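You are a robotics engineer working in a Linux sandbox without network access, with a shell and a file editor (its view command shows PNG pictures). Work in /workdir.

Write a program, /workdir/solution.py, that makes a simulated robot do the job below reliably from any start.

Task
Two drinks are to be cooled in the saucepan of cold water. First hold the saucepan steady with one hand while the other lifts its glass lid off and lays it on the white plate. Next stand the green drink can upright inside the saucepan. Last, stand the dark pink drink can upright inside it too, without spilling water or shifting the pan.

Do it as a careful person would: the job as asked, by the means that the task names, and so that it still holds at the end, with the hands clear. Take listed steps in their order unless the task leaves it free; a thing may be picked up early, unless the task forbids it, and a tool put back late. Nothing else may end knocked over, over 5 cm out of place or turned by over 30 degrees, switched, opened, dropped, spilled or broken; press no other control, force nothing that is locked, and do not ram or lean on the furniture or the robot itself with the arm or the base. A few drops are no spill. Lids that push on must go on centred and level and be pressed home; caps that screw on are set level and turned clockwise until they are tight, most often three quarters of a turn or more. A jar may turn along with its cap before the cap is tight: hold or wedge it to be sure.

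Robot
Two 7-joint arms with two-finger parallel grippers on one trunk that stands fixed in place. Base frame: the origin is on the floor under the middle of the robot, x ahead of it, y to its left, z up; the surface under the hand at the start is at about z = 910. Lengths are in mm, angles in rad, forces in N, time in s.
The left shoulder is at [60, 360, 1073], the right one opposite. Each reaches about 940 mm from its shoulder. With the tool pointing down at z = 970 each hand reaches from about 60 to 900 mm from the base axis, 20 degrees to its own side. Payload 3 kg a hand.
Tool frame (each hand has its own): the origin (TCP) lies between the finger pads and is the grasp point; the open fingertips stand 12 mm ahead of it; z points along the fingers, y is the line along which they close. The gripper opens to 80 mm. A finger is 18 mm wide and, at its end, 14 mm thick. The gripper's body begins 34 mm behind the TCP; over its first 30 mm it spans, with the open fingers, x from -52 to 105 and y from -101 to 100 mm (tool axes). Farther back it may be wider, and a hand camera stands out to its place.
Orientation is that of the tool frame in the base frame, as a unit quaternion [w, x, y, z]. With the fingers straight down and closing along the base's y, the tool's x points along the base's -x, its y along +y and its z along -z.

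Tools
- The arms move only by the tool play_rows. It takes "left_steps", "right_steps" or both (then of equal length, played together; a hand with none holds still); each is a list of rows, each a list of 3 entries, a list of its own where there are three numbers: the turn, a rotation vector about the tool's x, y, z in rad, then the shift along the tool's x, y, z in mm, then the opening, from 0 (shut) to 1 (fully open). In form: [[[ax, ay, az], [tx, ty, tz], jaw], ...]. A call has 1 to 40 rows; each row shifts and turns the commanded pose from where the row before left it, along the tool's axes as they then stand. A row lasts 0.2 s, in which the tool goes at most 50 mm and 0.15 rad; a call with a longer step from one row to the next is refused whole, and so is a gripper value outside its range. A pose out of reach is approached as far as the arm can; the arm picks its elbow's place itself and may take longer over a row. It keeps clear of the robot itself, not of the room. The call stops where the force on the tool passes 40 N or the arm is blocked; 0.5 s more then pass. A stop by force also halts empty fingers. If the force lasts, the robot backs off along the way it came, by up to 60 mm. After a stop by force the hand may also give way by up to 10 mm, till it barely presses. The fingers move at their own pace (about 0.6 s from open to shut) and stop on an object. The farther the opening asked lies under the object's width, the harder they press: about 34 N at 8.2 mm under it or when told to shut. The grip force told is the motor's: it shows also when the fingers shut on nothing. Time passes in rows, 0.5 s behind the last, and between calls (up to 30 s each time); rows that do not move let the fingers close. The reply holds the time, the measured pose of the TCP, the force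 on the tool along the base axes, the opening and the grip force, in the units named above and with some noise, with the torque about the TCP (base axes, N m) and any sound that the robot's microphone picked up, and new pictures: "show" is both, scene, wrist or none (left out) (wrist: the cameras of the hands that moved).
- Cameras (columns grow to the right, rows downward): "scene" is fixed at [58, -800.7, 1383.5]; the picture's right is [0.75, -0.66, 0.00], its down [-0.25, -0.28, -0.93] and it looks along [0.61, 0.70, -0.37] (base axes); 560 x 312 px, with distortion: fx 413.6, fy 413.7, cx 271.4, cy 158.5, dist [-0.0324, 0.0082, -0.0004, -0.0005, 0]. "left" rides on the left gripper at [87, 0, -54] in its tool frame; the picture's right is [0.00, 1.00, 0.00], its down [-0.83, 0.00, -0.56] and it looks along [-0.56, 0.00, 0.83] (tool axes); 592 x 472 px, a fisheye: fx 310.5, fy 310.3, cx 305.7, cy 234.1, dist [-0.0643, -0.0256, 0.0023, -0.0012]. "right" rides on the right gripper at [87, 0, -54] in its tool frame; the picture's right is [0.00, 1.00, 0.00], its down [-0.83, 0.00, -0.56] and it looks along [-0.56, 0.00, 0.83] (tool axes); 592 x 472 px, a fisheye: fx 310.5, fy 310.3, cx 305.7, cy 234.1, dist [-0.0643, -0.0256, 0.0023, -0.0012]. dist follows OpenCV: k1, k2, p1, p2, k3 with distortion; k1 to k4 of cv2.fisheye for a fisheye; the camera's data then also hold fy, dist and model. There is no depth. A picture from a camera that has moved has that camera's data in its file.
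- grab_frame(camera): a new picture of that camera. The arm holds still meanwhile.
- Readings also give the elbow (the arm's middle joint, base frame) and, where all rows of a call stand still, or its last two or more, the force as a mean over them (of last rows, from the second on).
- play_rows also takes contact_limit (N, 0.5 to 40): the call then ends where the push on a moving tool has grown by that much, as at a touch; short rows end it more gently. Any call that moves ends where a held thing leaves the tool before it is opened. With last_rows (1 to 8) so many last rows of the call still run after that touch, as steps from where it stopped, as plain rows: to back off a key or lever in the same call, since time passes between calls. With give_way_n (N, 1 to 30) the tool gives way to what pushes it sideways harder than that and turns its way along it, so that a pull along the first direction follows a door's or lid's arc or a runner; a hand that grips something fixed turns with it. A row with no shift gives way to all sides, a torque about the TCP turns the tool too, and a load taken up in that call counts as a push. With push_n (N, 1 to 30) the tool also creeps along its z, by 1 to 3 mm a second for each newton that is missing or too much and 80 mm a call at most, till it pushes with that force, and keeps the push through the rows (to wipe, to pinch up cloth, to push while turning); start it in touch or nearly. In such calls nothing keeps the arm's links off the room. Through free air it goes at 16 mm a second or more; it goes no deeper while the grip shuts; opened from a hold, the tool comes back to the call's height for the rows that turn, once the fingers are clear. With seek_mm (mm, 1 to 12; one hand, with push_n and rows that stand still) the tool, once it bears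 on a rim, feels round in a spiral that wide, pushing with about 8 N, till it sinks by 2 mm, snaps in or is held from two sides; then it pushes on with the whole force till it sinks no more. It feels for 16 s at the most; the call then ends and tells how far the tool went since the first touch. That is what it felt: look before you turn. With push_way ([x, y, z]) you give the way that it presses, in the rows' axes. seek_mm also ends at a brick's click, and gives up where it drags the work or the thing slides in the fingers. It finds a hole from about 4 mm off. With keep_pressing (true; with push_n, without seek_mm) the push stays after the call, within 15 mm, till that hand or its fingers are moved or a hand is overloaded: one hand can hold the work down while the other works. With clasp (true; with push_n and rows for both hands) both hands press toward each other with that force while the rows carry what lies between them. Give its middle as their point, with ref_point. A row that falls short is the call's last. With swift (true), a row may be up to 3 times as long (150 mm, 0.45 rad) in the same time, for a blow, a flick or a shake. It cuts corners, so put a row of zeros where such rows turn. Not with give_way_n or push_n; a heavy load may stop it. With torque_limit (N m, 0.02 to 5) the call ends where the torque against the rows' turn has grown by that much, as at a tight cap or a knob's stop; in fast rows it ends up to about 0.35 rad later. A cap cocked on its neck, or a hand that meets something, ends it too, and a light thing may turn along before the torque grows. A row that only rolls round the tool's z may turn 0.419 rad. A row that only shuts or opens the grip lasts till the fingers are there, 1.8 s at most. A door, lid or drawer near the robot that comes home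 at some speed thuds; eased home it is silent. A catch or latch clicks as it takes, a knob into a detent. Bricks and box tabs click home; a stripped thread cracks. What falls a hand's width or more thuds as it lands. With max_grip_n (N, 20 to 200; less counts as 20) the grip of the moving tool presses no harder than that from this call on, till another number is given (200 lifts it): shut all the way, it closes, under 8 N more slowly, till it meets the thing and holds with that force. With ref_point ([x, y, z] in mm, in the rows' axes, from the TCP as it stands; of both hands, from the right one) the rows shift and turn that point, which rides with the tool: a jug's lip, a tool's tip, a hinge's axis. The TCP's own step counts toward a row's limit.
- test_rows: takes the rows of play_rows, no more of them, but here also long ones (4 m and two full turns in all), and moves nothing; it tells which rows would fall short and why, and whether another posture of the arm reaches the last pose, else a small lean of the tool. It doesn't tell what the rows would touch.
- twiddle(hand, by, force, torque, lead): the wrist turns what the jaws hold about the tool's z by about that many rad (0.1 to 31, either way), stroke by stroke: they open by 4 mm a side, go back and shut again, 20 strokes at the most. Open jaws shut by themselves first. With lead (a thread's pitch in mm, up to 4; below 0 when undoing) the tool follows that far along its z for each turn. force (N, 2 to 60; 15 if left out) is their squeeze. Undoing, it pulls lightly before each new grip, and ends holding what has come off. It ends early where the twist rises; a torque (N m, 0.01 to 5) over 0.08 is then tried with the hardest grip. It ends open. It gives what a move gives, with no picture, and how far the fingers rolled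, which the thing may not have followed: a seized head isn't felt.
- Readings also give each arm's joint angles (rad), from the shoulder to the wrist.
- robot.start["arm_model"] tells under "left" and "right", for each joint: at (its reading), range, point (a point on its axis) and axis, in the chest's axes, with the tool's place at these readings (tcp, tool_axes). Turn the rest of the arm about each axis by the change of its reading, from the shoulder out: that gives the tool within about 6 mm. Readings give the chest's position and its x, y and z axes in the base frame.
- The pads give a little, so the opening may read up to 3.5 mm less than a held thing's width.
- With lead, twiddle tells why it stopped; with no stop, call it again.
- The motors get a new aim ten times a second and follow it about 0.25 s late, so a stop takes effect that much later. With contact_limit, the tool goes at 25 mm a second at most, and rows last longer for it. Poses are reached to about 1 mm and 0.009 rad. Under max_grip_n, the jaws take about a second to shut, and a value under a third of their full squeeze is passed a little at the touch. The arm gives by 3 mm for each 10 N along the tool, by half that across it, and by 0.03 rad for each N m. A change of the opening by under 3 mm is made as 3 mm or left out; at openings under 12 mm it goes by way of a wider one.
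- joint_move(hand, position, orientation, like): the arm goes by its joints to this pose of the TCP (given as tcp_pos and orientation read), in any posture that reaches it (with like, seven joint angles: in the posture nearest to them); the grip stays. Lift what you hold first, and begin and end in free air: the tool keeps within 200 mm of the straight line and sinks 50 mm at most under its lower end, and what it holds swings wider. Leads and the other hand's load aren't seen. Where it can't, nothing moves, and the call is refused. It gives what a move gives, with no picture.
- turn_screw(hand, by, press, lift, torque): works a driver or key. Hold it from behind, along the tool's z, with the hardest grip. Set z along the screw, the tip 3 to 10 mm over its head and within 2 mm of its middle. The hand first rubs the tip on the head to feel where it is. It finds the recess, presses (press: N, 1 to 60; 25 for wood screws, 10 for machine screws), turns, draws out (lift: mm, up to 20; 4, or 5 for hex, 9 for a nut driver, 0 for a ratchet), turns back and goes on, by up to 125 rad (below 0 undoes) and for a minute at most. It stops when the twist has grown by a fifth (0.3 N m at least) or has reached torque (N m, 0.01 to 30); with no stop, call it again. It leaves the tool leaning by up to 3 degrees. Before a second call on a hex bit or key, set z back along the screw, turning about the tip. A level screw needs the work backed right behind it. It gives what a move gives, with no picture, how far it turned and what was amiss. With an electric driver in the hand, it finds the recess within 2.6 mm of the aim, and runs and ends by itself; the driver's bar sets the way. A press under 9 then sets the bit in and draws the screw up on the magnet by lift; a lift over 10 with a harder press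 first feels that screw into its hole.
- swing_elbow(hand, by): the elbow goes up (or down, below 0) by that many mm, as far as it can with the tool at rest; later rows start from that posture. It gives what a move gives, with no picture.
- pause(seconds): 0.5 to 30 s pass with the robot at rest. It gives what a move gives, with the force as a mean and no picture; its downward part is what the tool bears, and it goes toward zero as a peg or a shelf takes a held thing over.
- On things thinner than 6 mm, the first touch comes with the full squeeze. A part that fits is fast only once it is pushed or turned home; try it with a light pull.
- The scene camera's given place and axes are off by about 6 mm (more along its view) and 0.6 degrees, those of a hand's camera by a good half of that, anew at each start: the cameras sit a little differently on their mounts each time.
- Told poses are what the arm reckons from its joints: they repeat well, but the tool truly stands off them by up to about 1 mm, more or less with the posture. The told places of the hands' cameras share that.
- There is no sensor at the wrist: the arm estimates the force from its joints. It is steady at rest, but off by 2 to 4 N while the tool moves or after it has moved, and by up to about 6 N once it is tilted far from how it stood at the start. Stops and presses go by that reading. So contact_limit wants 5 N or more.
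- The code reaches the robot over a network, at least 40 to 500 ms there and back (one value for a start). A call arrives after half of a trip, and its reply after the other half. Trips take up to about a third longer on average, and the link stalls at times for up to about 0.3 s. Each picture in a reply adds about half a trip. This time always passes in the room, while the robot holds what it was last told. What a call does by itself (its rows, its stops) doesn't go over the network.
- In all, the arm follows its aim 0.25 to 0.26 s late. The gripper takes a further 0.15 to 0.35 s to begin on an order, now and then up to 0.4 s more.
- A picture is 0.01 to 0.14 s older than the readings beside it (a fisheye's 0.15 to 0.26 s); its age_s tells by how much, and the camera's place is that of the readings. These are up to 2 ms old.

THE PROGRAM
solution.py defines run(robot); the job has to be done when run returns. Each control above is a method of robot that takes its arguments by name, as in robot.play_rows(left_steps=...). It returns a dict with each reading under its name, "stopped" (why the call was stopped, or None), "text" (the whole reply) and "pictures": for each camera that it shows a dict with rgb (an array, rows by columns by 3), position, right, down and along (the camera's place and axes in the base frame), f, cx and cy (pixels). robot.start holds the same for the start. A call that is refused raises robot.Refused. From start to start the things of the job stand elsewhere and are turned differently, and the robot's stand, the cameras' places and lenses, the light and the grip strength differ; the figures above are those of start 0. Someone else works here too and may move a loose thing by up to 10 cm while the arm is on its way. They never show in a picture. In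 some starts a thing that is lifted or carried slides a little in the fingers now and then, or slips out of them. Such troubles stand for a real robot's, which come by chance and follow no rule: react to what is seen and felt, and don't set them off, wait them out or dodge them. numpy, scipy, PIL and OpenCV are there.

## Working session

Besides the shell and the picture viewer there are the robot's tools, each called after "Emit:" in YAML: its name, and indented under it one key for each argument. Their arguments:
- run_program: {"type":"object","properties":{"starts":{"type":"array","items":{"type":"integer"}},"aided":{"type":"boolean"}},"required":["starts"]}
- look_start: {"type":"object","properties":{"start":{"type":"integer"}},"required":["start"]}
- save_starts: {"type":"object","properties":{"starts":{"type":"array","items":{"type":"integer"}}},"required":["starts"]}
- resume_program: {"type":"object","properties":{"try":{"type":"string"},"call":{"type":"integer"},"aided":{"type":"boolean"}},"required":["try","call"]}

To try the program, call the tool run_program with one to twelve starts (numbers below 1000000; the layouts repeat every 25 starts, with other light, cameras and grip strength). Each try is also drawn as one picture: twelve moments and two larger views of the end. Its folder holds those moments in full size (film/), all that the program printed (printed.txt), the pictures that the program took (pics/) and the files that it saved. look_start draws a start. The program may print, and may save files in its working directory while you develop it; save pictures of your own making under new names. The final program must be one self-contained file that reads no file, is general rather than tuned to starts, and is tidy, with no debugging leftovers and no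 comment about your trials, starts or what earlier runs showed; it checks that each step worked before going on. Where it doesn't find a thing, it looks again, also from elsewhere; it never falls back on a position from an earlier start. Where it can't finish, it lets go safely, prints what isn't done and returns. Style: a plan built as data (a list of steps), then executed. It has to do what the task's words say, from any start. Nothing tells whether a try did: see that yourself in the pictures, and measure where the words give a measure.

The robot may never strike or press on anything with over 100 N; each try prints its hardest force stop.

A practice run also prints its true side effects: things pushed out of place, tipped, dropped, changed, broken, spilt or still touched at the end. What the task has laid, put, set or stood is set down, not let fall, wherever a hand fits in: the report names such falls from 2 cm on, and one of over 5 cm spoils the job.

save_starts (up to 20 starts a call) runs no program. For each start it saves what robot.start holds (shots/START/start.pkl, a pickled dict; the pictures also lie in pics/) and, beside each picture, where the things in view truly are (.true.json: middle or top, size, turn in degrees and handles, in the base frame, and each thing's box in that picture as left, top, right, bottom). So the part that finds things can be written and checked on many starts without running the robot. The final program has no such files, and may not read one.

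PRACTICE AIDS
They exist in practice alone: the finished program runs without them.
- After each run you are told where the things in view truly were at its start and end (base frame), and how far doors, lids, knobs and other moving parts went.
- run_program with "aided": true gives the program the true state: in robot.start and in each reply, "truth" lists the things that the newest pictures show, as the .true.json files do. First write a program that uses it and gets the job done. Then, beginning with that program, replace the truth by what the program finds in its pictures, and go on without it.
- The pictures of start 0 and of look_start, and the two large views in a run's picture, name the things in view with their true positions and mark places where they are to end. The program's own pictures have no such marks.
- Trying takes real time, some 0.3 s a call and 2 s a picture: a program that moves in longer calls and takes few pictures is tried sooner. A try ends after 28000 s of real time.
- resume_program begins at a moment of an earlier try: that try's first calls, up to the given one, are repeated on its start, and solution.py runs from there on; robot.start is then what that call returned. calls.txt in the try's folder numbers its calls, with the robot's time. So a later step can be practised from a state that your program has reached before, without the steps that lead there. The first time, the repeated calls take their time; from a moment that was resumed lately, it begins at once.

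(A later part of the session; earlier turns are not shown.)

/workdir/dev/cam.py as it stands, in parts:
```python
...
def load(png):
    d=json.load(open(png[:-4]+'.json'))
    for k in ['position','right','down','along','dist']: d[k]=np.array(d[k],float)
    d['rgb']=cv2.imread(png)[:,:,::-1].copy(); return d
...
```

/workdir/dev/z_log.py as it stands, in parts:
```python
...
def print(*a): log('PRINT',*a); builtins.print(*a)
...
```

```bash
cd /workdir && cat src/e_vision.py; cat dev/w31.py; cat dev/bt.py; cat dev/ed.py; cat dev/ck.sh
```

```text
# ---------------------------------------------------------------- pictures

def blurred(image, sigma):
    return cv2.GaussianBlur(image, (0, 0), sigma)


def edge_field(rgb):
    """Edges as vectors at twice their normal's angle, whose length nears 1 with their contrast."""
    image = blurred(np.sqrt(np.float32(rgb) + 6), 0.9)
    across, down = (cv2.Sobel(image, cv2.CV_32F, dx, 1 - dx, scale=1 / 8) for dx in (1, 0))
    field = np.stack([(across ** 2 - down ** 2).mean(-1), 2 * (across * down).mean(-1)], -1)
    contrast = np.sqrt((across ** 2 + down ** 2).mean(-1, keepdims=True)) + 1e-6
    return field / (contrast * (contrast + 0.35))


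def tint_maps(rgb):
    """For each telling colour, how much each pixel speaks for (1) or against (-1) it."""
    image = blurred(np.float32(rgb), 1.0) + 6
    red, green, blue = np.moveaxis(np.log(image), -1, 0)
    lit = green > np.log(14)
    light, warmth = green - np.median(green[lit]), max(0, np.median((green - blue)[lit]))

    def all_over(*margins):
        return np.clip(np.minimum.reduce(margins) / 0.12, 0, 1)

    lime = all_over(green - red - 0.05, green - blue - 0.1)
    berry = all_over(red - green - 0.2, blue - green + warmth + 0.08)
    return {"green": lime - berry, "pink": berry - lime, "toward green": green - red, "toward pink": red - green,
            "floor": all_over(red - green - 0.25, green - blue - 0.05),
            "white": np.clip(2 * light - 0.5, -1, 1), "black": np.clip(-2 * light - 0.5, -1, 1)}


class View:
    """A hand camera's picture, ready to be compared with outlines."""

    FIELD = 1.05  # the lens sees this far off its axis

    def __init__(self, picture, tool):
        self.camera, self.tool = picture, tool
        self.eye = np.array(picture["position"], float)
        self.axes = np.array([picture[key] for key in ("right", "down", "along")], float).T
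        self.field, self.spread_fields = edge_field(picture["rgb"]), {}
        self.tints = tint_maps(picture["rgb"])
        self.free = np.zeros(self.field.shape[:2], np.float32)  # 1 where the robot hides nothing
        self.free[3:-45, 3:-3] = 1

    def pixel_size(self, point):
        return np.linalg.norm(self.eye - point) / self.camera["f"]

    def edges(self, grain):
        """The edges, spread over so many pixels, less the texture round them."""
        sigma = np.ceil(2 * grain) / 2
        if sigma not in self.spread_fields:
            spread = blurred(self.field, sigma) - 0.5 * blurred(self.field, 2 + 2.5 * sigma)
            self.spread_fields[sigma] = spread * np.float32(np.hypot(1, sigma / 2.5))
        return self.spread_fields[sigma]

    def project(self, points):
        """Pixel coordinates; points outside the lens's field land far outside the picture."""
        x, y, z = np.moveaxis(np.float32((points - self.eye) @ self.axes), -1, 0)
        f, fy, cx, cy, terms = (np.float32(self.camera[key]) for key in ("f", "fy", "cx", "cy", "dist"))
        off_axis = np.hypot(x, y) + 1e-6
        angle = np.arctan2(off_axis, z)
        radius = np.where(angle < self.FIELD, angle + angle ** 3 * np.polyval(terms[::-1], angle ** 2), 3)
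        return np.float32(np.stack([f * radius * x / off_axis + cx, fy * radius * y / off_axis + cy], -1))

    def hide(self, polygon):
        cv2.fillPoly(self.free, [np.int32(self.project(polygon))], 0)

    def hide_gripper(self, width):
        finger = np.array([(68, -30), (68, -22), (56, -5), (56, 11), (31, 11), (31, -28)], float)
        half = np.vstack([(0, -70), (130, -70), (130, -30), finger - [(JAW_SPAN - width) / 2, 0]])
        corners = np.insert(np.vstack([half, half[::-1] * [-1, 1]]), 0, 9, axis=1)
        position, axes = self.tool
        self.hide(position + np.linspace(corners[:-1], corners[1:], 8, axis=1).reshape(-1, 3) @ axes.T)

    def hide_balls(self, centres, radii):
        for centre, radius in zip(centres, radii):
            ray = centre - self.eye
            if ray @ self.axes[:, 2] > radius:
                first = unit(np.cross(ray, self.axes[:, 0]))
                plane = [first, unit(np.cross(ray, first)), ray]
                self.hide(centre + radius * heading(np.arange(12) * np.pi / 6) @ plane)

    def read(self, image, pixels):
        return cv2.remap(image, pixels, None, cv2.INTER_LINEAR)

    def match(self, points, tangents, grain):
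        """How well edges run through points (n, m, 3) along tangents, and whether each is in view."""
        pixels = self.project(points)
        u, v = np.moveaxis(unit(self.project(points + tangents) - pixels), -1, 0)
        field, seen = self.read(self.edges(grain), pixels), self.read(self.free, pixels)
        return seen * (field[..., 0] * (v * v - u * u) - field[..., 1] * 2 * u * v), seen

    def tint(self, name, points):
        """The mean of a tint over points (n, m, 3); hidden ones count as nought."""
        return self.read(self.tints[name] * self.free, self.project(points)).mean(1)


# Edges of a fully open finger, in tool axes.
FINGER_EDGES = np.array([((9, 48.6, 8), (9, 48.6, -6)), ((9, 54, 8), (9, 54, -6)), ((9, 53, 8.5), (9, 39, 8.5)),
                         ((9, 55.4, -7), (9, 66.2, -22.5)), ((9, 66.2, -23), (9, 66.2, -31)),
                         ((9, 48, -6.5), (-9, 48, -6.2))])


def camera_offset(view):
    """How far a hand's camera sits from its told place, in tool axes, to judge by the open fingers."""
    edges = np.vstack([FINGER_EDGES, FINGER_EDGES * [1, -1, 1]])
    points = np.linspace(edges[:, 0], edges[:, 1], 6).reshape(-1, 3)
    tangents = np.tile(unit(edges[:, 1] - edges[:, 0]), (6, 1))
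    position, axes = view.tool
    best = np.zeros(3)
    for step, count in ((0.8, 15), (0.15, 5)):
        offsets = best + step * lattice(*[range(-count, count + 1)] * 3)
        match, _ = view.match(position + (points - offsets[:, None]) @ axes.T, tangents @ axes.T, 0.5)
        best = offsets[match.sum(1).argmax()]
    return best


# ---------------------------------------------------------------- finding things
# A shape judges states, rows of (x, y, z, yaw), in a view. For each it returns the evidence
# that it stands there, and the share of it that the view would show. "free" marks
# the parts of a state that a fit may change.

STATE_SCALE = np.array([1, 1, 1, 180])  # mm for each unit of a state
DOUBT = 0.3  # the share of a shape that every score counts as not matched


@dataclass
class Round:
    """The shape of a thing that is round about an axis. All pairs are (radius, height)."""
    sure: float  # the score from which it counts as found
    rings: tuple  # circles that show all round
    arcs: tuple = ()  # circles that show on the side that faces the camera
    wall: tuple = ()  # points of the contour of its wall
    skin: tuple = ()  # circles on which its tint shows
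    tint: str = ""
    dots: int = 20  # points to a ring
    free: tuple = (1, 1, 0, 0)

    @staticmethod
    def circles(states, eye, pairs, shares, facing):
        """Points, tangents and weights at shares of half of each circle, or of its facing side."""
        feet = states[:, None, :3]
        radius, height = np.repeat(pairs, len(shares), 0).T
        extent = np.arccos(radius / np.maximum(radius, level_distance(feet, eye))) if facing else np.pi
        outward = heading(bearing(eye - feet) + extent * np.tile(shares, len(pairs)))
        return feet + radius[:, None] * outward + height[:, None] * UP, np.cross(UP, outward), np.minimum(1, extent)

    def judge(self, view, states, grain):
        evidence, shown, count = 0, 0, 0
        for pairs, shares in ((self.rings, np.linspace(-1, 1, self.dots, endpoint=False)),
                              (self.arcs, np.linspace(-0.8, 0.8, 7)), (self.wall, (-1, 1))):
            if pairs:
                points, tangents, weights = self.circles(states, view.eye, pairs, shares, pairs is not self.rings)
                match, seen = view.match(points, UP if pairs is self.wall else tangents, grain)
                evidence, shown = evidence + (weights * match).sum(1), shown + (weights * seen).sum(1)
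                count += seen.shape[1]
        evidence, shown = evidence / count, shown / count
        if self.skin:
            points = self.circles(states, view.eye, self.skin, np.linspace(-0.85, 0.85, 7), bool(self.wall))[0]
            tinted = shown * np.tanh(5 * view.tint(self.tint, points))
            evidence += 0.15 * tinted
            if self.wall:  # a can has its own tint, not the other's, and none of it beyond its wall
                halo = self.circles(states, view.eye, np.add(self.skin, (4, 0)), (-1, 1), True)[0]
                evidence += 0.2 * np.minimum(0, tinted) - 0.25 * np.maximum(0, view.tint(self.tint, halo))
        return evidence, shown


class Fallen:
    """The shape of a can on its side."""
    LINES = ((22, -0.5), (28.6, 10.7), (29, 18.7), (29, 105.5), (29, 115.3), (24.8, 126.3), (24, 128.6), (24, 133.8))
    LABEL_ENDS = ((29, 16), (29, 22), (29, 112), (28, 118))  # just outside and inside the label
    NECK = ((26.3, 123), (24.5, 127.5), (23.8, 132))  # a tinted band between bare metal
    sure, free = 0.21, (1, 1, 0, 1)

    def __init__(self, name):
        wall = tuple((CAN_RADIUS, height) for height in np.linspace(14, 116, 24))
        self.upright = Round(self.sure, (), self.LINES, wall, wall[2:-1:4], name.split()[0])

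    @staticmethod
    def as_if_upright(view, states):
        """The view from the frame of each can, in which that can stands at the origin."""
        axes = can_axes(states[:, 3])
        bottom = (states[:, :3] + CAN_RADIUS * UP - CAN_HEIGHT / 2 * axes[..., 2])[:, None]
        back = np.swapaxes(axes, 1, 2)
        return SimpleNamespace(
            eye=(view.eye - bottom) @ axes,
            match=lambda points, ways, grain: view.match(bottom + points @ back, np.atleast_2d(ways) @ back, grain),
            tint=lambda name, points: view.tint(name, bottom + points @ back))

    def tints(self, view, states, circles):
        """How far each of some circles leans toward the can's colour."""
        view, shares = self.as_if_upright(view, states), np.linspace(-0.8, 0.8, 11)
        return [view.tint("toward " + self.upright.tint, Round.circles(0 * states, view.eye, [circle], shares, True)[0])
                for circle in circles]

    def judge(self, view, states, grain):
        evidence, shown = self.upright.judge(self.as_if_upright(view, states), 0 * states, grain)
        label = np.dot((-1, 1, 1, -1), self.tints(view, states, self.LABEL_ENDS))
        return evidence + 0.25 * shown * (label / (np.abs(label) + 0.1) - 0.45), shown

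    def band(self, view, state):
        """How clearly the band on the neck shows, if the top is where the state has it."""
        states = state + np.linspace(-2, 2, 9)[:, None] * np.append(heading(state[3]), 0)
        return np.dot((-0.5, 1, -0.5), self.tints(view, states, self.NECK)).max()


class Handle:
    """The shape of the pan's handle: a flat bar with round sides."""
    sure, free = 0.19, (0, 0, 0, 1)

    def judge(self, view, states, grain):
        reach = np.linspace(112, HANDLE_END - 12, 20)[:, None]
        along, across = heading(states[:, None, 3]), heading(states[:, None, 3] + np.pi / 2)
        spine = states[:, None, :3] + reach * along + handle_height(reach) * UP
        normal = np.cross(along, unit(view.eye - spine))
        wide, thick = 7 + reach / 55, 5.0
        section = unit(np.stack([wide[:, 0] * (normal * across).sum(-1), thick * normal[..., 2]], -1))
        contour = wide * section[..., :1] * across + thick * section[..., 1:] * UP
        match, seen = view.match(np.hstack([spine + contour, spine - contour]), along, grain)
        broadside = np.tile(np.clip(3 * np.linalg.norm(normal, axis=-1) - 0.9, 0, 1), 2)
        return (broadside * match).mean(1), (broadside * seen).mean(1)


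class Counter:
    """The shape of the counter: a state is a point of its front edge and the way to the wall."""
    LINES = ((0, 0, 1.0), (WALL_DEPTH, 0, 0.4), (580, 242, 0.3), (580, 268, 0.3))  # depth, height, weight
    sure, free = 0.24, (1, 1, 0, 1)

    def judge(self, view, states, grain):
        inward, along = heading(states[:, None, 3]), heading(states[:, None, 3] + np.pi / 2)
        abreast = ((view.eye - states[:, None, :3]) * along).sum(-1, keepdims=True)
        edge = states[:, None, :3] + (abreast + np.linspace(-400, 400, 30)[:, None]) * along
        evidence = 0.3 * (view.tint("floor", edge - 25 * inward) - 2 * view.tint("floor", edge + 25 * inward))
        shown = 0
        for depth, height, weight in self.LINES:
            match, seen = view.match(edge + depth * inward + height * UP, along, 3 if depth else grain)
            evidence, shown = evidence + weight * match.mean(1), shown + weight * seen.mean(1)
        return evidence, shown


def can_shape(name, lowest):
    """The shape of a can, without what lies under a height."""
    arcs = tuple(arc for arc in ((28, 116.5), (29, 19), (27.5, 7)) if arc[1] > lowest)
    wall = tuple((CAN_RADIUS, height) for height in np.linspace(lowest + 14, 116, 12))
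    return Round(0.30, ((24.3, 134.5),), arcs, wall, wall[1:-1:2], name.split()[0])


SHAPES = {
    "plate": Round(0.34, ((99.5, 20.5),), skin=((85, 17), (50, 8)), tint="white", dots=48),
    "lid": Round(0.27, ((82, 14), (90, 10.5), (20.3, 56.5)), ((19, 48), (12, 32)), skin=((12, 57),), tint="black"),
    "pan": Round(0.18, ((88.5, 91.5), (83.5, 88)), ((85, 5),), tuple((87, height) for height in range(15, 85, 15))),
    **{name: can_shape(name, 0) for name in CANS}}
CANS_IN_PAN = {name: can_shape(name, 70) for name in CANS}
STRAY_LID = replace(SHAPES["lid"], free=(1, 1, 1, 0))  # it may have come to rest on something


class Fit(NamedTuple):
    state: np.ndarray
    score: float
    shown: float  # how many times over the views show the shape
    blur: float  # about the mm that a pixel spans on the counter there; more for faint edges


def overall(evidence, shown):
    """A score from several views: little that is shown makes for little certainty."""
    return np.sum(evidence, 0) / (np.sum(shown, 0) + DOUBT)


def refine(view, shape, state):
    """The state nearby that fits one view best, its evidence, the share shown, and its blur."""
    pixel = view.pixel_size(state[:3] + 60 * UP)
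    steps = max(pixel, 0.8) / STATE_SCALE
    for scale, count in ((1.2, 5), (0.35, 2)):
        spans = [range(-count * free, count * free + 1) for free in shape.free]
        states = state + scale * steps * lattice(*spans)
        evidence, shown = shape.judge(view, states, 0.55 / pixel)
        best = overall([evidence], [shown]).argmax()
        state = states[best]
    steepness = max(unit(view.eye - state[:3])[2], 0.05)
    return state, evidence[best], shown[best], pixel / steepness * shape.sure / max(evidence[best], 1e-3)


def fit(views, shape, states):
    """The best of some states, refined."""
    grains = [max(2.5, 2.2 / view.pixel_size(states[:, :3].mean(0) + 60 * UP)) for view in views]
    scores = np.concatenate([overall(*zip(*[shape.judge(view, part, grain) for view, grain in zip(views, grains)]))
                             for part in np.array_split(states, 1 + len(states) // 2000)])
    fits = []
    for _ in range(min(5, len(states))):
        peak = states[scores.argmax()]
        scores[np.linalg.norm((states - peak) * STATE_SCALE, axis=1) < 12] = -1
        refined, evidence, shown, blurs = zip(*[refine(view, shape, peak) for view in views])
        fits.append(Fit(np.average(refined, 0, np.power(blurs, -3)), overall(evidence, shown), sum(shown),
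                        max(min(blurs), 0.8)))
    return max(fits, key=lambda found: found.score)


def states_round(point, reach, step=5, yaws=(0,)):
    """States on a level grid within some reach of a point."""
    span = np.arange(-reach, reach + 1, step)
    offsets = lattice(span, span, [0], yaws)
    return np.append(point, 0) + offsets[np.hypot(*offsets.T[:2]) <= reach]


def fallen_states(point, reach):
    return states_round(at_height(point, COUNTER_Z), reach, 8, np.arange(0, np.pi, 0.16))


def refit(views, shape, state, elsewhere, blur=np.inf):
    """Where views show a thing now: still in its state, or clearly elsewhere; None if neither.

    A state that a sharper look has given is kept unless the thing has plainly left it.
    """
    found, best = fit(views, shape, state[None]), fit(views, shape, elsewhere)
    unseen = DOUBT / (found.shown + DOUBT)
    if best.score > max(found.score + unseen * shape.sure + 0.04, shape.sure):
        found = best
    elif found.score < np.clip(best.score - 0.02, 0.6 * shape.sure, 0.8 * shape.sure):
        return None
    left = level_distance(found.state, state) > 10 * found.blur
    if found.score > shape.sure and (left or found.blur < 1.35 * blur):
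        return found if left else found._replace(blur=min(blur, found.blur))
    return found._replace(state=state, blur=blur)


def track(world, views, name):
    """Follow a thing that rests near where it was last seen; returns whether the views show it."""
    thing = world.things[name]
    shape, elsewhere = SHAPES[name], states_round(thing.foot, 120)
    if thing.fallen:
        shape, elsewhere = Fallen(name), fallen_states(thing.foot, 120)
    elif name in CANS and world.in_pan(name):
        shape = CANS_IN_PAN[name]
    elif name == "lid" and not (world.covered() or world.lid_on_plate()):
        shape = STRAY_LID
    found = not thing.lost and refit(views, shape, np.append(thing.foot, thing.yaw), elsewhere, thing.blur)
    if found:
        thing.foot, thing.blur = found.state[:3], found.blur
    if found and thing.fallen:
        either_way = found.state + lattice([0], [0], [0], [0, np.pi])
        thing.yaw = max(either_way, key=lambda state: sum(shape.band(view, state) for view in views))[3]
    return bool(found)


def track_handle(pan, views):
    """Follow the way that the pan's handle points; returns whether the views show it."""
    all_round = lattice(*pan.foot[:, None], np.arange(-np.pi, np.pi, 0.015))
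    found = refit(views, Handle(), np.append(pan.foot, pan.yaw), all_round)
    if found:
        pan.yaw = found.state[3]
    return bool(found)


def seek(world, views, name):
    """Search for a thing wherever and however it might rest; returns whether it was found."""
    known = world.things.get(name)
    everywhere = lattice(np.arange(160, 1100, 7), np.arange(-850, 850, 7), [COUNTER_Z], [0])
    options = [(SHAPES[name], everywhere + [0, 0, LID_SEAT * (name == "lid"), 0])]
    if known and name == "lid":
        options = [(SHAPES[name], states_round(world.things["pan"].foot + LID_SEAT * UP, 150)),
                   (SHAPES[name], states_round(world.places_for(name)[0], 20)), (STRAY_LID, everywhere + [0, 0, 6, 0])]
    elif known and name in CANS:
        options += [(CANS_IN_PAN[name], states_round(world.things["pan"].foot + PAN_FLOOR * UP, 55)),
                    (Fallen(name), fallen_states(known.foot, 450))]
    if known:
        options = [(shape, states[world.inland(states[:, :3]) > 0]) for shape, states in options]
    fits = [(fit(views, shape, states), shape) for shape, states in options]
    found, shape = max(fits, key=lambda pair: pair[0].score - 0.03 * isinstance(pair[1], Fallen))
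    if found.score < shape.sure or found.blur > 5:
        return False
    yaw = known.yaw if name == "pan" else found.state[3]
    world.things[name] = Thing(found.state[:3], yaw, fallen=isinstance(shape, Fallen))
    return True


def find_counter(world, views):
    """Find the front edge of the counter that the things stand on; returns whether it was found."""
    edges, yaws = lattice(np.arange(0, 800, 6), np.arange(-1.6, 1.6, 0.015)).T
    depths = heading(yaws) @ np.transpose([thing.foot for thing in world.things.values()]) - edges[:, None]
    states = np.column_stack([edges[:, None] * heading(yaws) + COUNTER_Z * UP, yaws])
    state, score, _, _ = fit(views, Counter(), states[(depths.min(1) > 25) & (depths.max(1) < WALL_DEPTH - 15)])
    if score > Counter.sure:
        world.inward, world.edge = heading(state[3]), state[:3] @ heading(state[3])
    return score > Counter.sure


def unrolled(view, name, foot):
    """The level streaks on a can's label or the lid's knob: two rows to a mm, from the foot up."""
    radius, top = (KNOB_RADIUS - 3, KNOB_TOP) if name == "lid" else (CAN_RADIUS, CAN_HEIGHT)
    outward = heading(bearing(view.eye - foot) + np.linspace(-0.9, 0.9, 48))
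    points = foot + np.arange(-10, top + 5, 0.5)[:, None, None] * UP + radius * outward
    patch = view.read(np.log(np.float32(view.camera["rgb"]) + 10), view.project(points))
    return np.tanh(30 * np.gradient(cv2.GaussianBlur(patch, (0, 0), sigmaX=2, sigmaY=1.5), axis=0))


def slide_between(before, after):
    """How far a held thing has slid down between two unrolled pictures; nought if they don't tell."""
    first = int(0.48 * len(before))
    likeness = cv2.matchTemplate(after, before[first:-14], cv2.TM_CCOEFF_NORMED)[:, 0]
    return min(28, (first - likeness.argmax()) / 2) if likeness.max() > 0.42 else 0


exec(open('/workdir/dev/data3.py').read())
ims=[]
for d,i in (('018_start130020',22),('018_start200015',28),('018_start210022',22),('012_start1022',27),('015_start5',29),('017_start32',56)):
    j=replay(d,i); st,w=true_world(int(d.split('start')[1])%25)
    c=np.array([800,400,924.]) if '020' in d else np.array([w.edge+420,-200,924.])
    v=min(j.views(),key=lambda v:v.pixel_size(c)); sp=np.arange(-300,300,3); P=(c+lattice(sp[::-1],sp[::-1],[0])).reshape(200,200,3)
    rgb=v.read(np.float32(v.camera['rgb']),v.project(P)); L=np.log(rgb+10); y=np.minimum(L[...,0],L[...,1])-L[...,2]; g=blurred(y,2.5)-blurred(y,9)
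    ims.append(np.vstack([np.uint8(255*(rgb[...,::-1]/255)**.7),np.uint8(np.clip(g*800,0,255))[...,None].repeat(3,2)]))
if os.path.exists('pics/m.png'): os.remove('pics/m.png')
cv2.imwrite('pics/m.png',np.hstack(ims))
import glob,sys
s=''.join(open(f).read() for f in sorted(glob.glob('/workdir/src/[a-y]_*.py')))
if 'final' not in sys.argv: s+=''.join(open(f'/workdir/dev/z_{n}.py').read() for n in ['log']+sys.argv[1:])
open('/workdir/solution.py','w').write(s)
compile(s,'s','exec')
def sub(f,a,b):
    f='/workdir/src/'+f
    s=open(f).read(); assert s.count(a)==1,(f,a,s.count(a)); open(f,'w').write(s.replace(a,b))
for d in runs/$1_*; do echo "== $d $(grep SLIDE $d/log.txt | awk '{printf "%s ",$2}') | maxdq $(grep -o 'dq [0-9.]*' $d/log.txt | sort -k2 -n | tail -1) | maxerr $(grep -oE '\)(MOVED)?e[0-9]+' $d/log.txt | sed 's/.*e//' | sort -n | tail -1)"; grep -E "BAD|REFUSED|MOVED|FORESEE|reach|CRASH|False" $d/log.txt | cut -c1-200 | head -${2:-4};  grep STOP $d/log.txt | grep -v lower | cut -c1-170; done
```

```bash
cd /workdir && cat src/b_arm.py; cat dev/tright.py; ls dev runs; cat dev/slips.py
```

```text
# ---------------------------------------------------------------- the arms

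class Arm:
    """Kinematics and bulk of one arm. Postures come in batches of shape (n, 7)."""

    # Modified Denavit-Hartenberg rows: length, offset, twist in quarter turns.
    LINKS = ((0, 0, 0), (0, 0, -1), (0, 316, 1), (82.5, 0, 1), (-82.5, 384, -1), (0, 0, 1), (88, 0, 1))
    TOOL_LENGTH = 207.0
    WRIST_REACH = 717.0
    STRAIGHT_ELBOW = 0.47
    # Balls that enclose the right arm: link (7 is the tool), x, y, z, radius. The last four are fingers.
    BALLS = np.array(
        [(1, 0, 0, -72, 72), (1, 0, 0, 72, 72), (1, 0, -80, 35, 70),
         (1, 0, -160, 0, 60), (2, 0, 0, -95, 60), (2, 45, 30, -40, 58), (2, 82, 55, 0, 58),
         (3, 0, 0, 55, 58), (3, -50, 45, 30, 58), (3, -82, 105, 0, 60), (4, 0, 0, -225, 58),
         (4, 0, 40, -180, 48), (4, 0, 78, -125, 34), (4, 0, 90, -65, 36), (4, 0, 80, 0, 52),
         (4, 0, 5, 0, 56), (5, 45, 5, 0, 52), (5, 88, 35, 0, 50), (5, 88, -15, 0, 48),
         (7, 0, 0, -137, 47), (7, 0, 62, -123, 30), (7, 0, -62, -123, 30),
         (7, 92, 0, -62, 20), (7, 60, 0, -78, 14), (7, -35, 0, -58, 24)]
        + [(7, 0, y, -58 + abs(y) / 20, 26) for y in range(-81, 82, 27)]
        + [(7, 0, y, -82, 32) for y in range(-78, 79, 39)]
        + [(7, 0, s * y, z, r) for s in (-1, 1) for y, z, r in ((48, 3, 10), (56, -20, 12))], float)
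    LINK, RADII = BALLS[:, 0].astype(int), BALLS[:, 4]
    BODY = np.arange(len(BALLS)) < len(BALLS) - 4

    def __init__(self, side, start):
        model = start["arm_model"][side]
        self.side = side
        self.shoulder = np.add(start["chest position"], model["point"][0])
        self.low, self.high = np.array(model["range"], float).T
        self.low[3] = self.STRAIGHT_ELBOW
        self.mirror = np.sign(model["axis"][0][2])  # the left arm is the mirror image of the right one
        self.signs = np.array([self.mirror, 1, self.mirror, -1, self.mirror, -1, self.mirror])
        self.ball_places = self.BALLS[:, 1:4].copy()
        for link, place in zip(self.LINK, self.ball_places):
            place[2 if link in (1, 3, 5) else 1] *= self.mirror

    def frames(self, postures):
        """Origins (n, 8, 3) and axes (n, 8, 3, 3) of the seven links and the tool."""
        angles = postures * self.signs + [0, 0, 0, 0, 0, np.pi, 0]
        cos, sin = np.cos(angles).T[..., None], np.sin(angles).T[..., None]
        x, y, z = (np.tile(axis, (len(angles), 1)) for axis in np.eye(3))
        origin, origins, axes = self.shoulder, [], []
        for (length, offset, twist), c, s in zip(self.LINKS, cos, sin):
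            if twist:
                y, z = twist * z, -twist * y
            origin = origin + length * x + offset * z
            x, y = c * x + s * y, c * y - s * x
            origins.append(origin)
            axes.append(np.stack([x, y, z], -1))
        origins.append(origin + self.TOOL_LENGTH * z)
        axes.append(np.stack([-x, -y, z], -1))
        return np.stack(origins, 1), np.stack(axes, 1)

    def pose(self, posture):
        origins, axes = self.frames(posture[None])
        return origins[0, 7], axes[0, 7]

    def balls(self, postures):
        """Centres of the enclosing balls, for postures of any leading shape."""
        origins, axes = self.frames(postures.reshape(-1, 7))
        centres = origins[:, self.LINK] + np.einsum("nbij,bj->nbi", axes[:, self.LINK], self.ball_places)
        return centres.reshape(postures.shape[:-1] + self.ball_places.shape).astype(np.float32)

    def may_reach(self, pose):
        """A quick test of poses against the arm's length alone."""
        offset = pose[0] - self.TOOL_LENGTH * pose[1][..., 2] - self.shoulder
        axial = (offset * pose[1][..., 2]).sum(-1)
        radial = np.sqrt(np.maximum((offset ** 2).sum(-1) - axial ** 2, 0))
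        return np.hypot(axial, radial - self.LINKS[6][0]) < self.WRIST_REACH

    def solve(self, postures, pose, rounds):
        """Go to poses by the least joint motion, as the robot does: (postures, reached)."""
        for done in range(rounds + 1):
            origins, axes = self.frames(postures)
            error = np.hstack([(pose[0] - origins[:, 7]) / 1000, turn_between(axes[:, 7], pose[1])])
            if done == rounds:
                break
            spin = axes[:, :7, :, 2] * self.signs[:, None]
            columns = np.concatenate([np.cross(spin, origins[:, 7:] - origins[:, :7]) / 1000, spin], 2)
            gram = np.swapaxes(columns, 1, 2) @ columns + 2e-5 * np.eye(6)
            step = (columns @ np.linalg.solve(gram, error[..., None]))[..., 0]
            step /= np.maximum(1, np.abs(step).max(1, keepdims=True) / 0.4)
            postures = np.clip(postures + step, self.low + 0.08, self.high - 0.08)
        return postures, np.linalg.norm(error, axis=1) < 1e-3

    def follow(self, postures, poses, steps=4):
        """Postures (n, m, 7) along straight legs through poses, and whether all were reached."""
        track, fine = [postures], np.ones(len(postures), bool)
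        for start, end in zip(poses, poses[1:]):
            for step in range(1, steps + 1):
                postures, reached = self.solve(postures, between(start, end, step / steps), 4)
                fine &= reached
                track.append(postures)
        return np.stack(track, 1), fine

    def postures_at(self, pose, rng):
        """One posture, with a random place of the elbow, for each of many poses."""
        count = len(pose[0])
        direction = bearing(pose[0] - self.shoulder)
        seeds = np.tile([0.0, 0.4, 0.0, 1.6, 0.0, 1.1, 0.0], (count, 1))
        seeds[:, 2] = rng.normal(0, 0.85, count)
        seeds[:, 0] = self.mirror * direction - 0.8 * seeds[:, 2]
        roll = self.mirror * (direction + np.pi / 2 - bearing(pose[1][:, :, 1]))
        middle = (self.low[6] + self.high[6]) / 2
        seeds[:, 6] = (roll - middle + np.pi) % (2 * np.pi) - np.pi + middle
        return self.solve(seeds, pose, 20)

    def strain(self, track):
        """A cost for tracks that come near joint limits or wind the joints a long way."""
        room = np.minimum(track - self.low, self.high - track).min((1, 2))
        travel = np.abs(np.diff(track, axis=1)).max(2).sum(1)
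        return 6 * np.maximum(0, 0.35 - room) + 0.15 * travel


def ball_gap(centres, radii, others, other_radii):
    """The least gap from each set of balls (..., b, 3) to one other set (c, 3)."""
    squares = (centres ** 2).sum(-1)[..., None] + (others ** 2).sum(-1) - 2 * centres @ others.T
    return (np.sqrt(np.maximum(squares, 0)) - np.float32(radii[:, None] + other_radii)).min((-1, -2))


exec(open('/workdir/dev/lib.py').read())
from collections import Counter as C
tot=C()
for s in map(int,sys.argv[1:]):
    st,w=true_world(s); arms={h:Arm(h,st) for h in SIDES}; rng=np.random.default_rng(s); m=f'{s:2d}'; t=time.time()
    w.things['lid']=Thing(w.places_for('lid')[0]); w.things[CANS[0]]=Thing(w.places_for(CANS[0])[0]); n=CANS[1]; f=w.things[n].foot
    sh=min((a.shoulder for a in arms.values()),key=lambda p:level_distance(p,f)); r2=np.random.default_rng(s)
    for k in range(3):
        while True:
            y=r2.uniform(-np.pi,np.pi); c=f+30*heading(bearing(sh-f))+r2.uniform(-20,100)*heading(y)+r2.normal(0,30)*heading(y+1.57)
            sp=c+29*UP+np.array([-40,0,40])[:,None]*heading(y)
            if w.thing_gap(w.others(n),sp).min()>29 and w.depth(sp).max()<WALL_DEPTH-29 and w.depth(sp).min()>20: break
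        w.things[n]=Thing(c,y,True); m+=f' | d{level_distance(c,sh):.0f} a{np.degrees((y-bearing(c-sh)+np.pi)%(2*np.pi)-np.pi):.0f} w{WALL_DEPTH-w.depth(c):.0f} '; res='many'
        for it in range(4):
            try: mo=plan_move(w,arms,n,rng)
            except Trouble: res='NONE%d'%it; break
            if not w.things[n].fallen: res='ok%d'%it; break
            a=mo.poses['down'][1]@mo.poses['grasp'][1].T@heading(w.things[n].yaw)
            w.things[n]=Thing(mo.place,bearing(a),a[2]<0.5); m+=f'c{mo.cost:.0f} '
        m+=res; tot[res]+=1
    print(m,'%.0fs'%(time.time()-t),flush=True)
print(tot)
dev:
base0.py
bt.py
cam.py
ck.sh
data.py
data2.py
data3.py
ed.py
fing.pkl
kin0.py
lib.py
m1.py
m2.py
m3.py
m4.py
mont.py
off.pkl
resa.pkl
resb.pkl
slips.py
t2.py
tplan.py
tright.py
v1.py
v10.py
v2.py
v3.py
v4.py
v5.py
v6.py
v7.py
v7s.py
v8.py
v9.py
w1.py
w10.py
w11.py
w12.py
w13.py
w13_0.pkl
w13_1.pkl
w14.py
w15.py
w16.py
w16_0.pkl
w16_1.pkl
w17.py
w18.py
w19.py
w19_0.pkl
w19_1.pkl
w19b.py
w2.py
w20.py
w21.py
w21_0.pkl
w21_1.pkl
w21b_0.pkl
w21b_1.pkl
w22.py
w23.py
w24.pkl
w24.py
w25.py
w26.py
w27.py
w28.py
w28_0.pkl
w28_2.pkl
w29.py
w3.py
w30.py
w31.py
w3_0.pkl
w3_1.pkl
w4.py
w5.py
w6.py
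w7.py
w8.py
w9.py
z_collect.py
z_lay.py
z_log.py
z_recover.py
z_truth.py

runs:
002_start0
004_start0
005_start1
005_start12
005_start14
005_start16
005_start2
005_start20
005_start24
005_start3
005_start4
005_start5
005_start6
005_start7
006_start2
006_start20
007_start2
008_start12
008_start14
008_start16
008_start20
008_start6
008_start7
009_start0
009_start13
009_start24
009_start7
010_start12
010_start14
010_start15
010_start16
010_start24
010_start31
010_start4
010_start8
011_start10
011_start11
011_start17
011_start18
011_start19
011_start21
011_start25
011_start26
011_start3
011_start30
011_start38
011_start9
012_start1022
012_start107020
012_start2023
012_start218001
012_start30002
012_start329009
012_start41004
012_start52005
012_start63007
012_start74012
012_start85013
012_start96016
013_start52005
014_start0
014_start4
015_start11
015_start17
015_start19
015_start38
015_start5
015_start9
016_start22
016_start23
016_start28
016_start33
017_start23
017_start27
017_start28
017_start32
017_start34
017_start36
018_start100006
018_start110012
018_start120014
018_start130020
018_start140024
018_start150016
018_start160004
018_start170002
018_start180007
018_start190008
018_start200015
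018_start210022
import glob,re,sys
for f in sorted(glob.glob('runs/%s*/log.txt'%sys.argv[1])):
    L=open(f).read().split('\n'); plan=''; cur=[]
    def flush():
        t=' '.join(cur)
        ws=[float(x) for x in re.findall(r'w([\d.]+)/',t)]; ss=[float(x) for x in re.findall(r's(-?[\d.]+)',t)]
        if len(ws)>1 and (min(ws)<ws[0]-2 or max(ss+[0])>3): print(f.split('/')[1][:3],f.split('start')[1].split('/')[0],plan0,t)
    for l in L:
        if l.startswith('PLAN'): plan=' '.join(re.findall(r'(lid|green|pink)[^/]*?(lean\w+)',l.split('/')[-1])[0]) if re.search('(lid|green|pink)[^/]*lean',l.split('/')[-1]) else ''
        m=re.match(r'\s+([\d.]+) (\w+) (\w) \[(.*?)\] F \[(.*?)\] w ([\d.]+) ([\d.]+)(.*)',l)
        if m:
            t,who,h,p,F,w,g,rest=m.groups(); z=float(p.split(',')[2])
            if who=='grip':
                if cur: flush(); cur=[]
                if 30<float(w)<70: cur=[f'w{w}/{float(g):.0f}']; z0=z; plan0=plan
            elif cur: cur.append(f"{who[0]}{z-z0:+.0f} w{float(w):.0f}/{float(g):.0f}"+('!' if 'STOP' in rest else ''))
        elif l.startswith('SLIDE') and cur: cur.append('s'+l.split()[1])
```

```bash
cd /workdir && python3 dev/slips.py 0; cat dev/z_log.py; cat dev/data3.py; cat dev/lib.py; cat dev/z_lay.py dev/z_recover.py
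```

```text
010 16 pink lean9 w57.8/21 c+29 w57/21 s21.5 l+21 w57/21!
011 38 pink lean27 w57.4/30 c+29 w57/29 s-0.5 c+92 w0/21!
011 38 pink lean24 w57.4/30 c+29 w53/27 s27.5 l+28 w53/28!
011 38 pink lean27 w58.1/29 c+28 w57/29 s21.5 l+21 w56/29!
011 38 pink lean30 w57.6/29 c+29 w52/12 s29.5 l+29 w52/28!
012 1022 pink lean41 w57.2/28 c+29 w57/28 s0.0 c+139 w9/0!
012 107020 pink lean42 w57.3/23 c+28 w57/23 s0.5 c+175 w57/23 c+174 w57/22 s5.5 l+175 w57/23 l+25 w57/23 l+11 w57/23!
012 74012 pink lean44 w57.7/24 c+30 w50/23 s58.5 l+38 w0/19!
014 4 pink lean17 w59.4/21 s+79 w57/21 l+77 w57/21!
015 11 green lean8 w57.8/42 c+27 w57/42 s13.5 l+14 w57/42!
015 19 green lean27 w60.0/21 s+80 w57/20 l+80 w57/19!
015 38 pink lean22 w60.7/29 s+78 w58/26 l+77 w58/26!
015 5 pink lean21 w60.1/40 s+79 w58/40 l+77 w58/40!
016 23 green lean35 w57.2/37 c+30 w49/6 s0 l+14 w0/28 l-19 w0/28
016 23 green lean22 w60.4/36 s+78 w58/34 l+78 w58/34!
016 33 lid lean0 w40.4/44 c+27 w40/44 s0.0 c+106 w30/0! c+27 w0/30 l+14 w0/29 l-6 w0/30!
016 33 green lean12 w57.7/44 c+31 w51/43 s0 l+32 w51/42! l+32 w51/41!
016 33 pink lean26 w59.2/44 s+5 w57/36 l+0 w57/35!
017 23 lid lean2 w40.8/37 c+27 w0/26!
017 34 lid lean14 w40.6/21 c+24 w41/21 s0.0 c+30 w41/21 c+31 w41/21 s8.5 c+26 w41/21 l+21 w41/21 l+0 w41/21!
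018 130020 pink lean40 w57.6/33 c+34 w47/32 l+34 w38/0! l-20 w0/23
018 140024 pink lean45 w57.8/22 c+28 w57/20 s19.5 l+20 w57/21!
018 140024 pink lean33 w57.6/22 c+28 w58/22 s0.5 c+175 w57/22 c+174 w57/21 s4.5 l+176 w57/22 l+23 w57/21 l+10 w57/22!
018 170002 green lean58 w57.3/27 c+29 w52/26 s28 l+29 w52/26!
018 170002 green lean57 w57.3/27 c+29 w57/27 s-0.5 c+78 w0/20!
018 170002 green lean53 w57.3/27 c+27 w57/27 s0.5 c+129 w57/27 c+130 w57/26 s3.5 l+129 w57/27 l+23 w57/27 l+9 w57/27!
018 190008 pink lean54 w57.5/44 c+28 w54/43 s0 l+24 w54/43! l+24 w54/43!
018 190008 pink lean56 w57.5/44 c+29 w53/42 s0 l+27 w53/43! l+27 w53/42!
018 190008 pink lean57 w57.5/44 c+29 w58/44 s0.5 c+129 w58/44 c+130 w57/43 s10.0 l+131 w57/43 l+29 w57/43 l+15 w57/43!
018 200015 pink lean46 w57.6/33 c+29 w58/33 s0.5 c+196 w4/0!
018 210022 pink lean41 w57.2/28 c+28 w57/28 s0.0 c+109 w0/21!


import pickle, time, traceback, builtins
np.set_printoptions(precision=1,suppress=True,linewidth=200)
_n=[0]
def log(*a): builtins.print(*a,file=open('log.txt','a'))
def print(*a): log('PRINT',*a); builtins.print(*a)
def _truth(r):
    T={}
    for o in r.get('truth') or []:
        if 'foot_top_z' not in o: continue
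        f=np.array([*o['centre'][:2],o['foot_top_z'][0]]); y=np.radians(o['yaw'])
        k={'saucepan lid':'lid','saucepan':'pan','greasy plate':'plate','drink can':'can'}.get(o['name'])
        if k: T.setdefault(k,[]).append((f-83*heading(y)*(k=='pan'),y,o['tilt']))
    return T
_look=Job.look
def look(self,*a):
    old={n:t.foot for n,t in self.world.things.items()}; s=_look(self,*a); T=_truth(self.hands.readings); m=''
    for n,t in self.world.things.items():
        m+=f" {n[:3].upper() if n in s else n[:3]}({t.foot[0]:.0f},{t.foot[1]:.0f}"+(f",{np.degrees(t.yaw):.0f}d" if n=='pan' else '')+')'
        if level_distance(old[n],t.foot)>15: m+='MOVED'
        if n in s and n.split()[-1] in T: e=min(np.linalg.norm(f-t.foot) for f,_,_ in T[n.split()[-1]]); m+=f"e{e:.0f}"+'!BAD'*bool(e>15)
    log('LOOK',_n[0]-1,traceback.extract_stack()[-2].name,m); return s
Job.look=look
_fs=Job.foresee
def foresee(self,*a):
    try: _fs(self,*a)
    except Trouble as e:
        L=e.__traceback__.tb_next.tb_frame.f_locals; log('FORESEE',L['reached'],L['gaps'].min(),L['gaps'].argmin(),len(L['gaps']),'world',self.world.arm_gap(L['balls'],but=L['name']).min()); raise
Job.foresee=foresee
def _wrap(name,fmt):
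    f=globals()[name]
    def g(*a,**k):
        o=f(*a,**k); log(name.upper(),fmt(o,*a)); return o
    globals()[name]=g
def _d(m):
    R=m.poses['grasp'][1]; return f"{m.side} {m.name} c{m.cost:.1f} lean{np.degrees(np.arccos(-R[2,2])):.0f} sl{np.degrees(np.arcsin(R[2,1])):.0f} cam{R[2,0]:.1f}"
_wrap('plan_uncovering',lambda o,*a:_d(o[0])+' / '+_d(o[1])); _wrap('plan_move',lambda o,*a:o and _d(o)); _wrap('slide_between',lambda o,*a:o)
_wrap('seek',lambda o,w,v,n:(n,bool(o),w.things.get(n))); _wrap('find_counter',lambda o,w,v:(bool(o),w.edge,w.edge and np.degrees(bearing(w.inward))))
class Log:
    def __init__(s,r): s.r=r; s.start=r.start; s.Refused=r.Refused; s.save(r.start)
    def save(s,o): pickle.dump(dict(o),open(f'look{_n[0]:02d}.pkl','wb')); _n[0]+=1
    def __getattr__(s,n):
        def f(**k):
            h=k.get('hand') or ('left' if 'left_steps' in k else 'right')
            try: o=getattr(s.r,n)(**k)
            except s.Refused as e: log('REFUSED',n,h,e); raise
            if 'show' in k: s.save(o); return o
            who=[x.name for x in traceback.extract_stack() if x.name not in ('f','play','move','go','swing')][-1]
            log(f"  {o['time_s']} {who} {h[0]}",o[h+'_tcp_pos'],'F',o[h+'_contact_force'],'w',o[h+'_width'],o[h+'_grasp_force'],('dq %.2f'%np.abs(np.subtract(k['like'],o[h+'_joint angles'])).max()) if 'like' in k else '',('STOP '+o['stopped'][:40]) if o['stopped'] else '',[a for a,b in o.items() if a not in s.start and not any(x in a for x in ('allow','mean','stopped'))] or '',o.get('sound') or '')
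            return o
        return f
_run=run
def run(robot):
    try: _run(Log(robot))
    except Exception: print('CRASH',traceback.format_exc())
exec(open('/workdir/dev/data2.py').read())
def fallen_looks():
    for d in sorted(glob.glob('runs/01[4567]_*')):
        d=os.path.basename(d); cur=None; done=set()
        for line in open(f'runs/{d}/log.txt'):
            w=line.split()
            if line.startswith('TRUE'): cur=(w[2]+' can',float(w[-3])) if float(w[-2])>45 else None; who='find'; k=0
            elif line.startswith('LOOK'):
                who='find'
                if w[2]=='aim': k=k+1 if cur else 0; who='aim%d'%k
            else: continue
            i=int(w[1])
            if not cur or i in done: continue
            done.add(i); j=replay(d,i)
            C=[o for o in j.hands.readings['truth'] if o['name']=='drink can' and o['tilt']>45]
            if d=='015_start9' and cur[0]=='pink can': C=[o for o in C if o['centre'][1]<200]
            if not C: continue
            o=C[0]; y=max(np.radians(o['yaw'])+np.array([-1,1])*np.pi/2,key=lambda y:np.cos(y-cur[1]))
            yield d,i,who,j,cur[0],np.array([*o['centre'][:2],910,y])
    for i in range(23,60,4): yield '012_start1022',i,'find',replay('012_start1022',i),'pink can',np.array([918,-344,910,1.82-np.pi])
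def crop(v,im,s,R=95):
    k=0.55/v.pixel_size(s[:3]+29*UP)*0+v.pixel_size(s[:3]+29*UP)/0.7; p=v.project(s[:3]+29*UP); n=int(R/0.7)
    return cv2.warpAffine(im,np.float32([[k,0,n-k*p[0]],[0,k,n-k*p[1]]]),(2*n,2*n),flags=cv2.INTER_CUBIC)
import glob, json, pickle, time, sys
exec(compile(''.join(open(f).read() for f in sorted(glob.glob('/workdir/src/[a-y]_*.py'))),'sol','exec'))
np.set_printoptions(precision=2,suppress=True,linewidth=170)
TAB=[780,730,630,730,730,730,730,780,730,780,730,730,780,830,730,730,580,780,780,630,830,730,780,730,780]
def start_truth(s):
    out={}
    for c in ('scene','left','right'):
        for o in json.load(open(f'/workdir/shots/{s}/pics/000_{c}.true.json'))['things']:
            if 'centre' in o: out[(o['name'],tuple(o['centre']))]=o
    return list(out.values())
def true_world(s):
    import cam
    st=pickle.load(open(f'/workdir/shots/{s}/start.pkl','rb')); w=World(); cans=[]
    for o in start_truth(s):
        f=np.array([*o['centre'][:2],o.get('foot_top_z',[0])[0]])
        if o['name']=='saucepan lid': w.things['lid']=Thing(f); w.things['pan']=Thing(at_height(f,910),np.radians(o['yaw']))
        if o['name']=='greasy plate': w.things['plate']=Thing(f)
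        if o['name']=='drink can':
            g=0
            for p in st['pictures'].values():
                uv=cam.project(p,f+np.random.uniform([-15,-15,15],[15,15,100],(200,3))).astype(int); H,W=p['rgb'].shape[:2]
                px=p['rgb'][uv[:,1].clip(0,H-1),uv[:,0].clip(0,W-1)].astype(float); g+=(px[:,1]-px[:,0]).mean()
            cans.append((g,f))
    w.inward=heading(np.pi/4 if s%25==20 else 0.); w.edge=TAB[s%25]-360
    cans.sort(key=lambda c:-c[0]); w.things['green can']=Thing(cans[0][1]); w.things['pink can']=Thing(cans[1][1])
    return st,w
def descr(m):
    R=m.poses['grasp'][1]
    return f"{m.side[0]} c{m.cost:.1f} lean{np.degrees(np.arccos(-R[2,2])):.0f} sl{np.degrees(np.arcsin(R[2,1])):.0f} cam{R[2,0]:.1f}"+(f" h{m.poses['via'][0][2]:.0f}" if 'via' in m.poses else '')

# practice fixture: lays cans gently on their sides
TRUE_FALLEN={}
def _true_things(job,word):
    job.hands.pictures(); return [o for o in job.hands.readings['truth'] if word in o['name']]
def _note(job,name,yaw):
    job.watch(min(SIDES,key=lambda s:level_distance(job.arms[s].shoulder,job.world.things[name].foot)),job.world.things[name].foot)
    o=min(_true_things(job,'drink can'),key=lambda o:level_distance(np.array(o['centre']),job.world.things[name].foot))
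    job.world.things[name]=Thing(at_height(np.array(o['centre'],float),910),yaw,o['tilt']>45); log('TRUE',_n[0]-1,name,o['centre'],'%.3f'%yaw,o['tilt'],o['yaw'])
def _after(mo):
    a=mo.poses['down'][1]@mo.poses['grasp'][1].T@heading(mo.origin.yaw); y=mo.poses['down'][1][:,1]
    a=a-y*(a@y); return Thing(mo.place,bearing(a),a[2]<0.5)
def lay(job,name,rng,longest=2):
    w,H=job.world,job.hands; f=w.things[name].foot; tabs=np.array([o['centre'] for o in job.tablets]+[[0,0,0]],float)
    sh=min((a.shoulder for a in job.arms.values()),key=lambda p:level_distance(p,f))
    for trial in range(300):
        y=rng.uniform(-np.pi,np.pi); c=f+40*heading(bearing(sh-f))+rng.uniform(-20,100)*heading(y)+rng.normal(0,30)*heading(y+1.57)
        sp=c+29*UP+np.array([-40,0,40])[:,None]*heading(y)
        if not(w.thing_gap(w.others(name),sp).min()>45 and w.depth(sp).max()<WALL_DEPTH-45 and w.depth(sp).min()>80 and level_distance(tabs,c).min()>100): continue
        t=Thing(c,y,True); chain=[]
        try:
            while t.fallen and len(chain)<longest: chain.append(plan_move(w.supposing(name,t),job.arms,name,rng)); t=_after(chain[-1])
        except AttributeError: continue
        if not t.fallen and min(level_distance(tabs,m.place).min() for m in chain)>100: break
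    w.places_for=lambda n:np.array([t.foot]); job.line_up=lambda *a:0
    job.move(name); del w.places_for, job.line_up
    for mo in chain[::-1]:
        job.watch(OTHER[mo.side],mo.place,mo.track); job.travel(mo.side,mo.track[-1])
        p,R=mo.poses['down']; H.go(mo.side,[(p-70*R[:,2],R)]); H.go(mo.side,[(p,R)],25,contact_limit=9); H.grip(mo.side,0,max_grip_n=45)
        H.go(mo.side,mo.through(*CARRY[::-1]),40); H.lower(mo.side,mo.poses['grasp']); job.release(mo.side,mo.through('near','hover'))
        a=heading(mo.origin.yaw); yv=mo.poses['grasp'][1][:,1]
        w.things[name]=replace(mo.origin); _note(job,name,bearing(a-yv*(a@yv)))

def _run(robot):
    job=Job(robot); job.tablets=_true_things(job,'tablet'); perform(job,PLAN[0]); rng=np.random.default_rng(int(robot.start['left_tcp_pos'][0]*10)); w=job.world
    job.tablets+=_true_things(job,'tablet')
    # fixture: one put-back of the lid, then the lid laid off the plate's middle
    calls=[0]
    def line_up(motion,slide):
        calls[0]+=1
        if calls[0]==1: raise Trouble('FIXTURE put-back')
        Job.line_up(job,motion,slide)
        if calls[0]==2:
            by=rng.choice([45,70,110])*heading(bearing(job.arms[motion.side].shoulder-motion.place)+rng.uniform(-1.5,1.5))
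            motion.shift(('above',)+LEAVE,by); job.hands.go(motion.side,motion.through('above')); log('FIXTURE off',by)
    job.line_up=line_up
    print('LID',perform(job,PLAN[1])); del job.line_up
    for name,step in zip(CANS,PLAN[2:]):
        f=w.things[name].foot
        try: lay(job,name,rng)
        except Trouble as e: print('FIXTURE',e); job.let_go(); w.__dict__.pop('places_for',0); job.__dict__.pop('line_up',0)
        w.things[name]=Thing(f,lost=True); log('FIXTURE laid')
        print(name,perform(job,step))
    perform(job,PLAN[4])
```

```bash
cd /workdir && ls runs/018_start130020 | head -8; cat runs/018_start130020/printed.txt; cat runs/018_start200015/printed.txt | head -20; python3 - <<'E'
import json,glob
f=sorted(glob.glob('shots/20/**/*.true.json',recursive=True))
print(f)
for t in json.load(open(f[-1])) if isinstance(json.load(open(f[-1])),list) else json.load(open(f[-1])).get('things',[]): print(t)
E
```

```text
calls.txt
film
film.png
log.txt
look00.pkl
look01.pkl
look02.pkl
look03.pkl
Trying to stand the pink can in the pan: the load did not come to stand where it should.
Done: the lid lies on the plate and both cans stand in the pan.
Trying to stand the pink can in the pan: the pink can is not where it was.
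Trying to stand the pink can in the pan: the right hand was held up: stopped in row 10 (right hand): the held thing left the tool.
Trying to stand the pink can in the pan: neither hand has a way to move the pink can.
Trying to stand the pink can in the pan: neither hand has a way to move the pink can.
Trying to stand the pink can in the pan: neither hand has a way to move the pink can.
Trying to stand the pink can in the pan: neither hand has a way to move the pink can.
Trying to stand the pink can in the pan: neither hand has a way to move the pink can.
Trying to stand the pink can in the pan: neither hand has a way to move the pink can.
Trying to stand the pink can in the pan: neither hand has a way to move the pink can.
Trying to stand the pink can in the pan: neither hand has a way to move the pink can.
Trying to stand the pink can in the pan: neither hand has a way to move the pink can.
Trying to stand the pink can in the pan: neither hand has a way to move the pink can.
Not done: stand the pink can in the pan; take the hands clear.
['shots/20/pics/000_left.true.json', 'shots/20/pics/000_right.true.json', 'shots/20/pics/000_scene.true.json']
{'name': 'saucepan', 'centre': [711.0, 188.0, 959.0], 'size': [344.0, 178.0, 97.0], 'yaw': -19.0, 'tilt': 0, 'foot_top_z': [910.0, 1007.0], 'handles': [[815.0, 152.0, 995.0]], 'box': [188, 170, 267, 262]}
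{'name': 'saucepan lid', 'centre': [633.0, 216.0, 1025.0], 'size': [180.0, 180.0, 58.0], 'yaw': -19.0, 'tilt': 0, 'foot_top_z': [996.0, 1055.0], 'handles': [[633.0, 216.0, 1049.0]], 'box': [184, 158, 269, 205]}
{'name': 'greasy plate', 'centre': [348.0, 666.0, 920.0], 'size': [200.0, 197.0, 20.0], 'yaw': 104.0, 'tilt': 0, 'foot_top_z': [910.0, 930.0], 'box': [308, 130, 370, 153]}
{'name': 'drink can', 'centre': [637.0, 511.0, 977.0], 'size': [58.0, 58.0, 134.0], 'yaw': -48.0, 'tilt': 0, 'foot_top_z': [910.0, 1044.0], 'box': [332, 142, 360, 201]}
{'name': 'drink can', 'centre': [878.0, 499.0, 977.0], 'size': [58.0, 58.0, 134.0], 'yaw': -163.0, 'tilt': 0, 'foot_top_z': [910.0, 1044.0], 'box': [388, 188, 428, 260]}
{'name': 'dishwasher tablet', 'centre': [708.0, 466.0, 917.0], 'size': [36.0, 26.0, 15.0], 'yaw': -175.0, 'tilt': 0, 'foot_top_z': [910.0, 925.0], 'box': [335, 204, 352, 218]}
```

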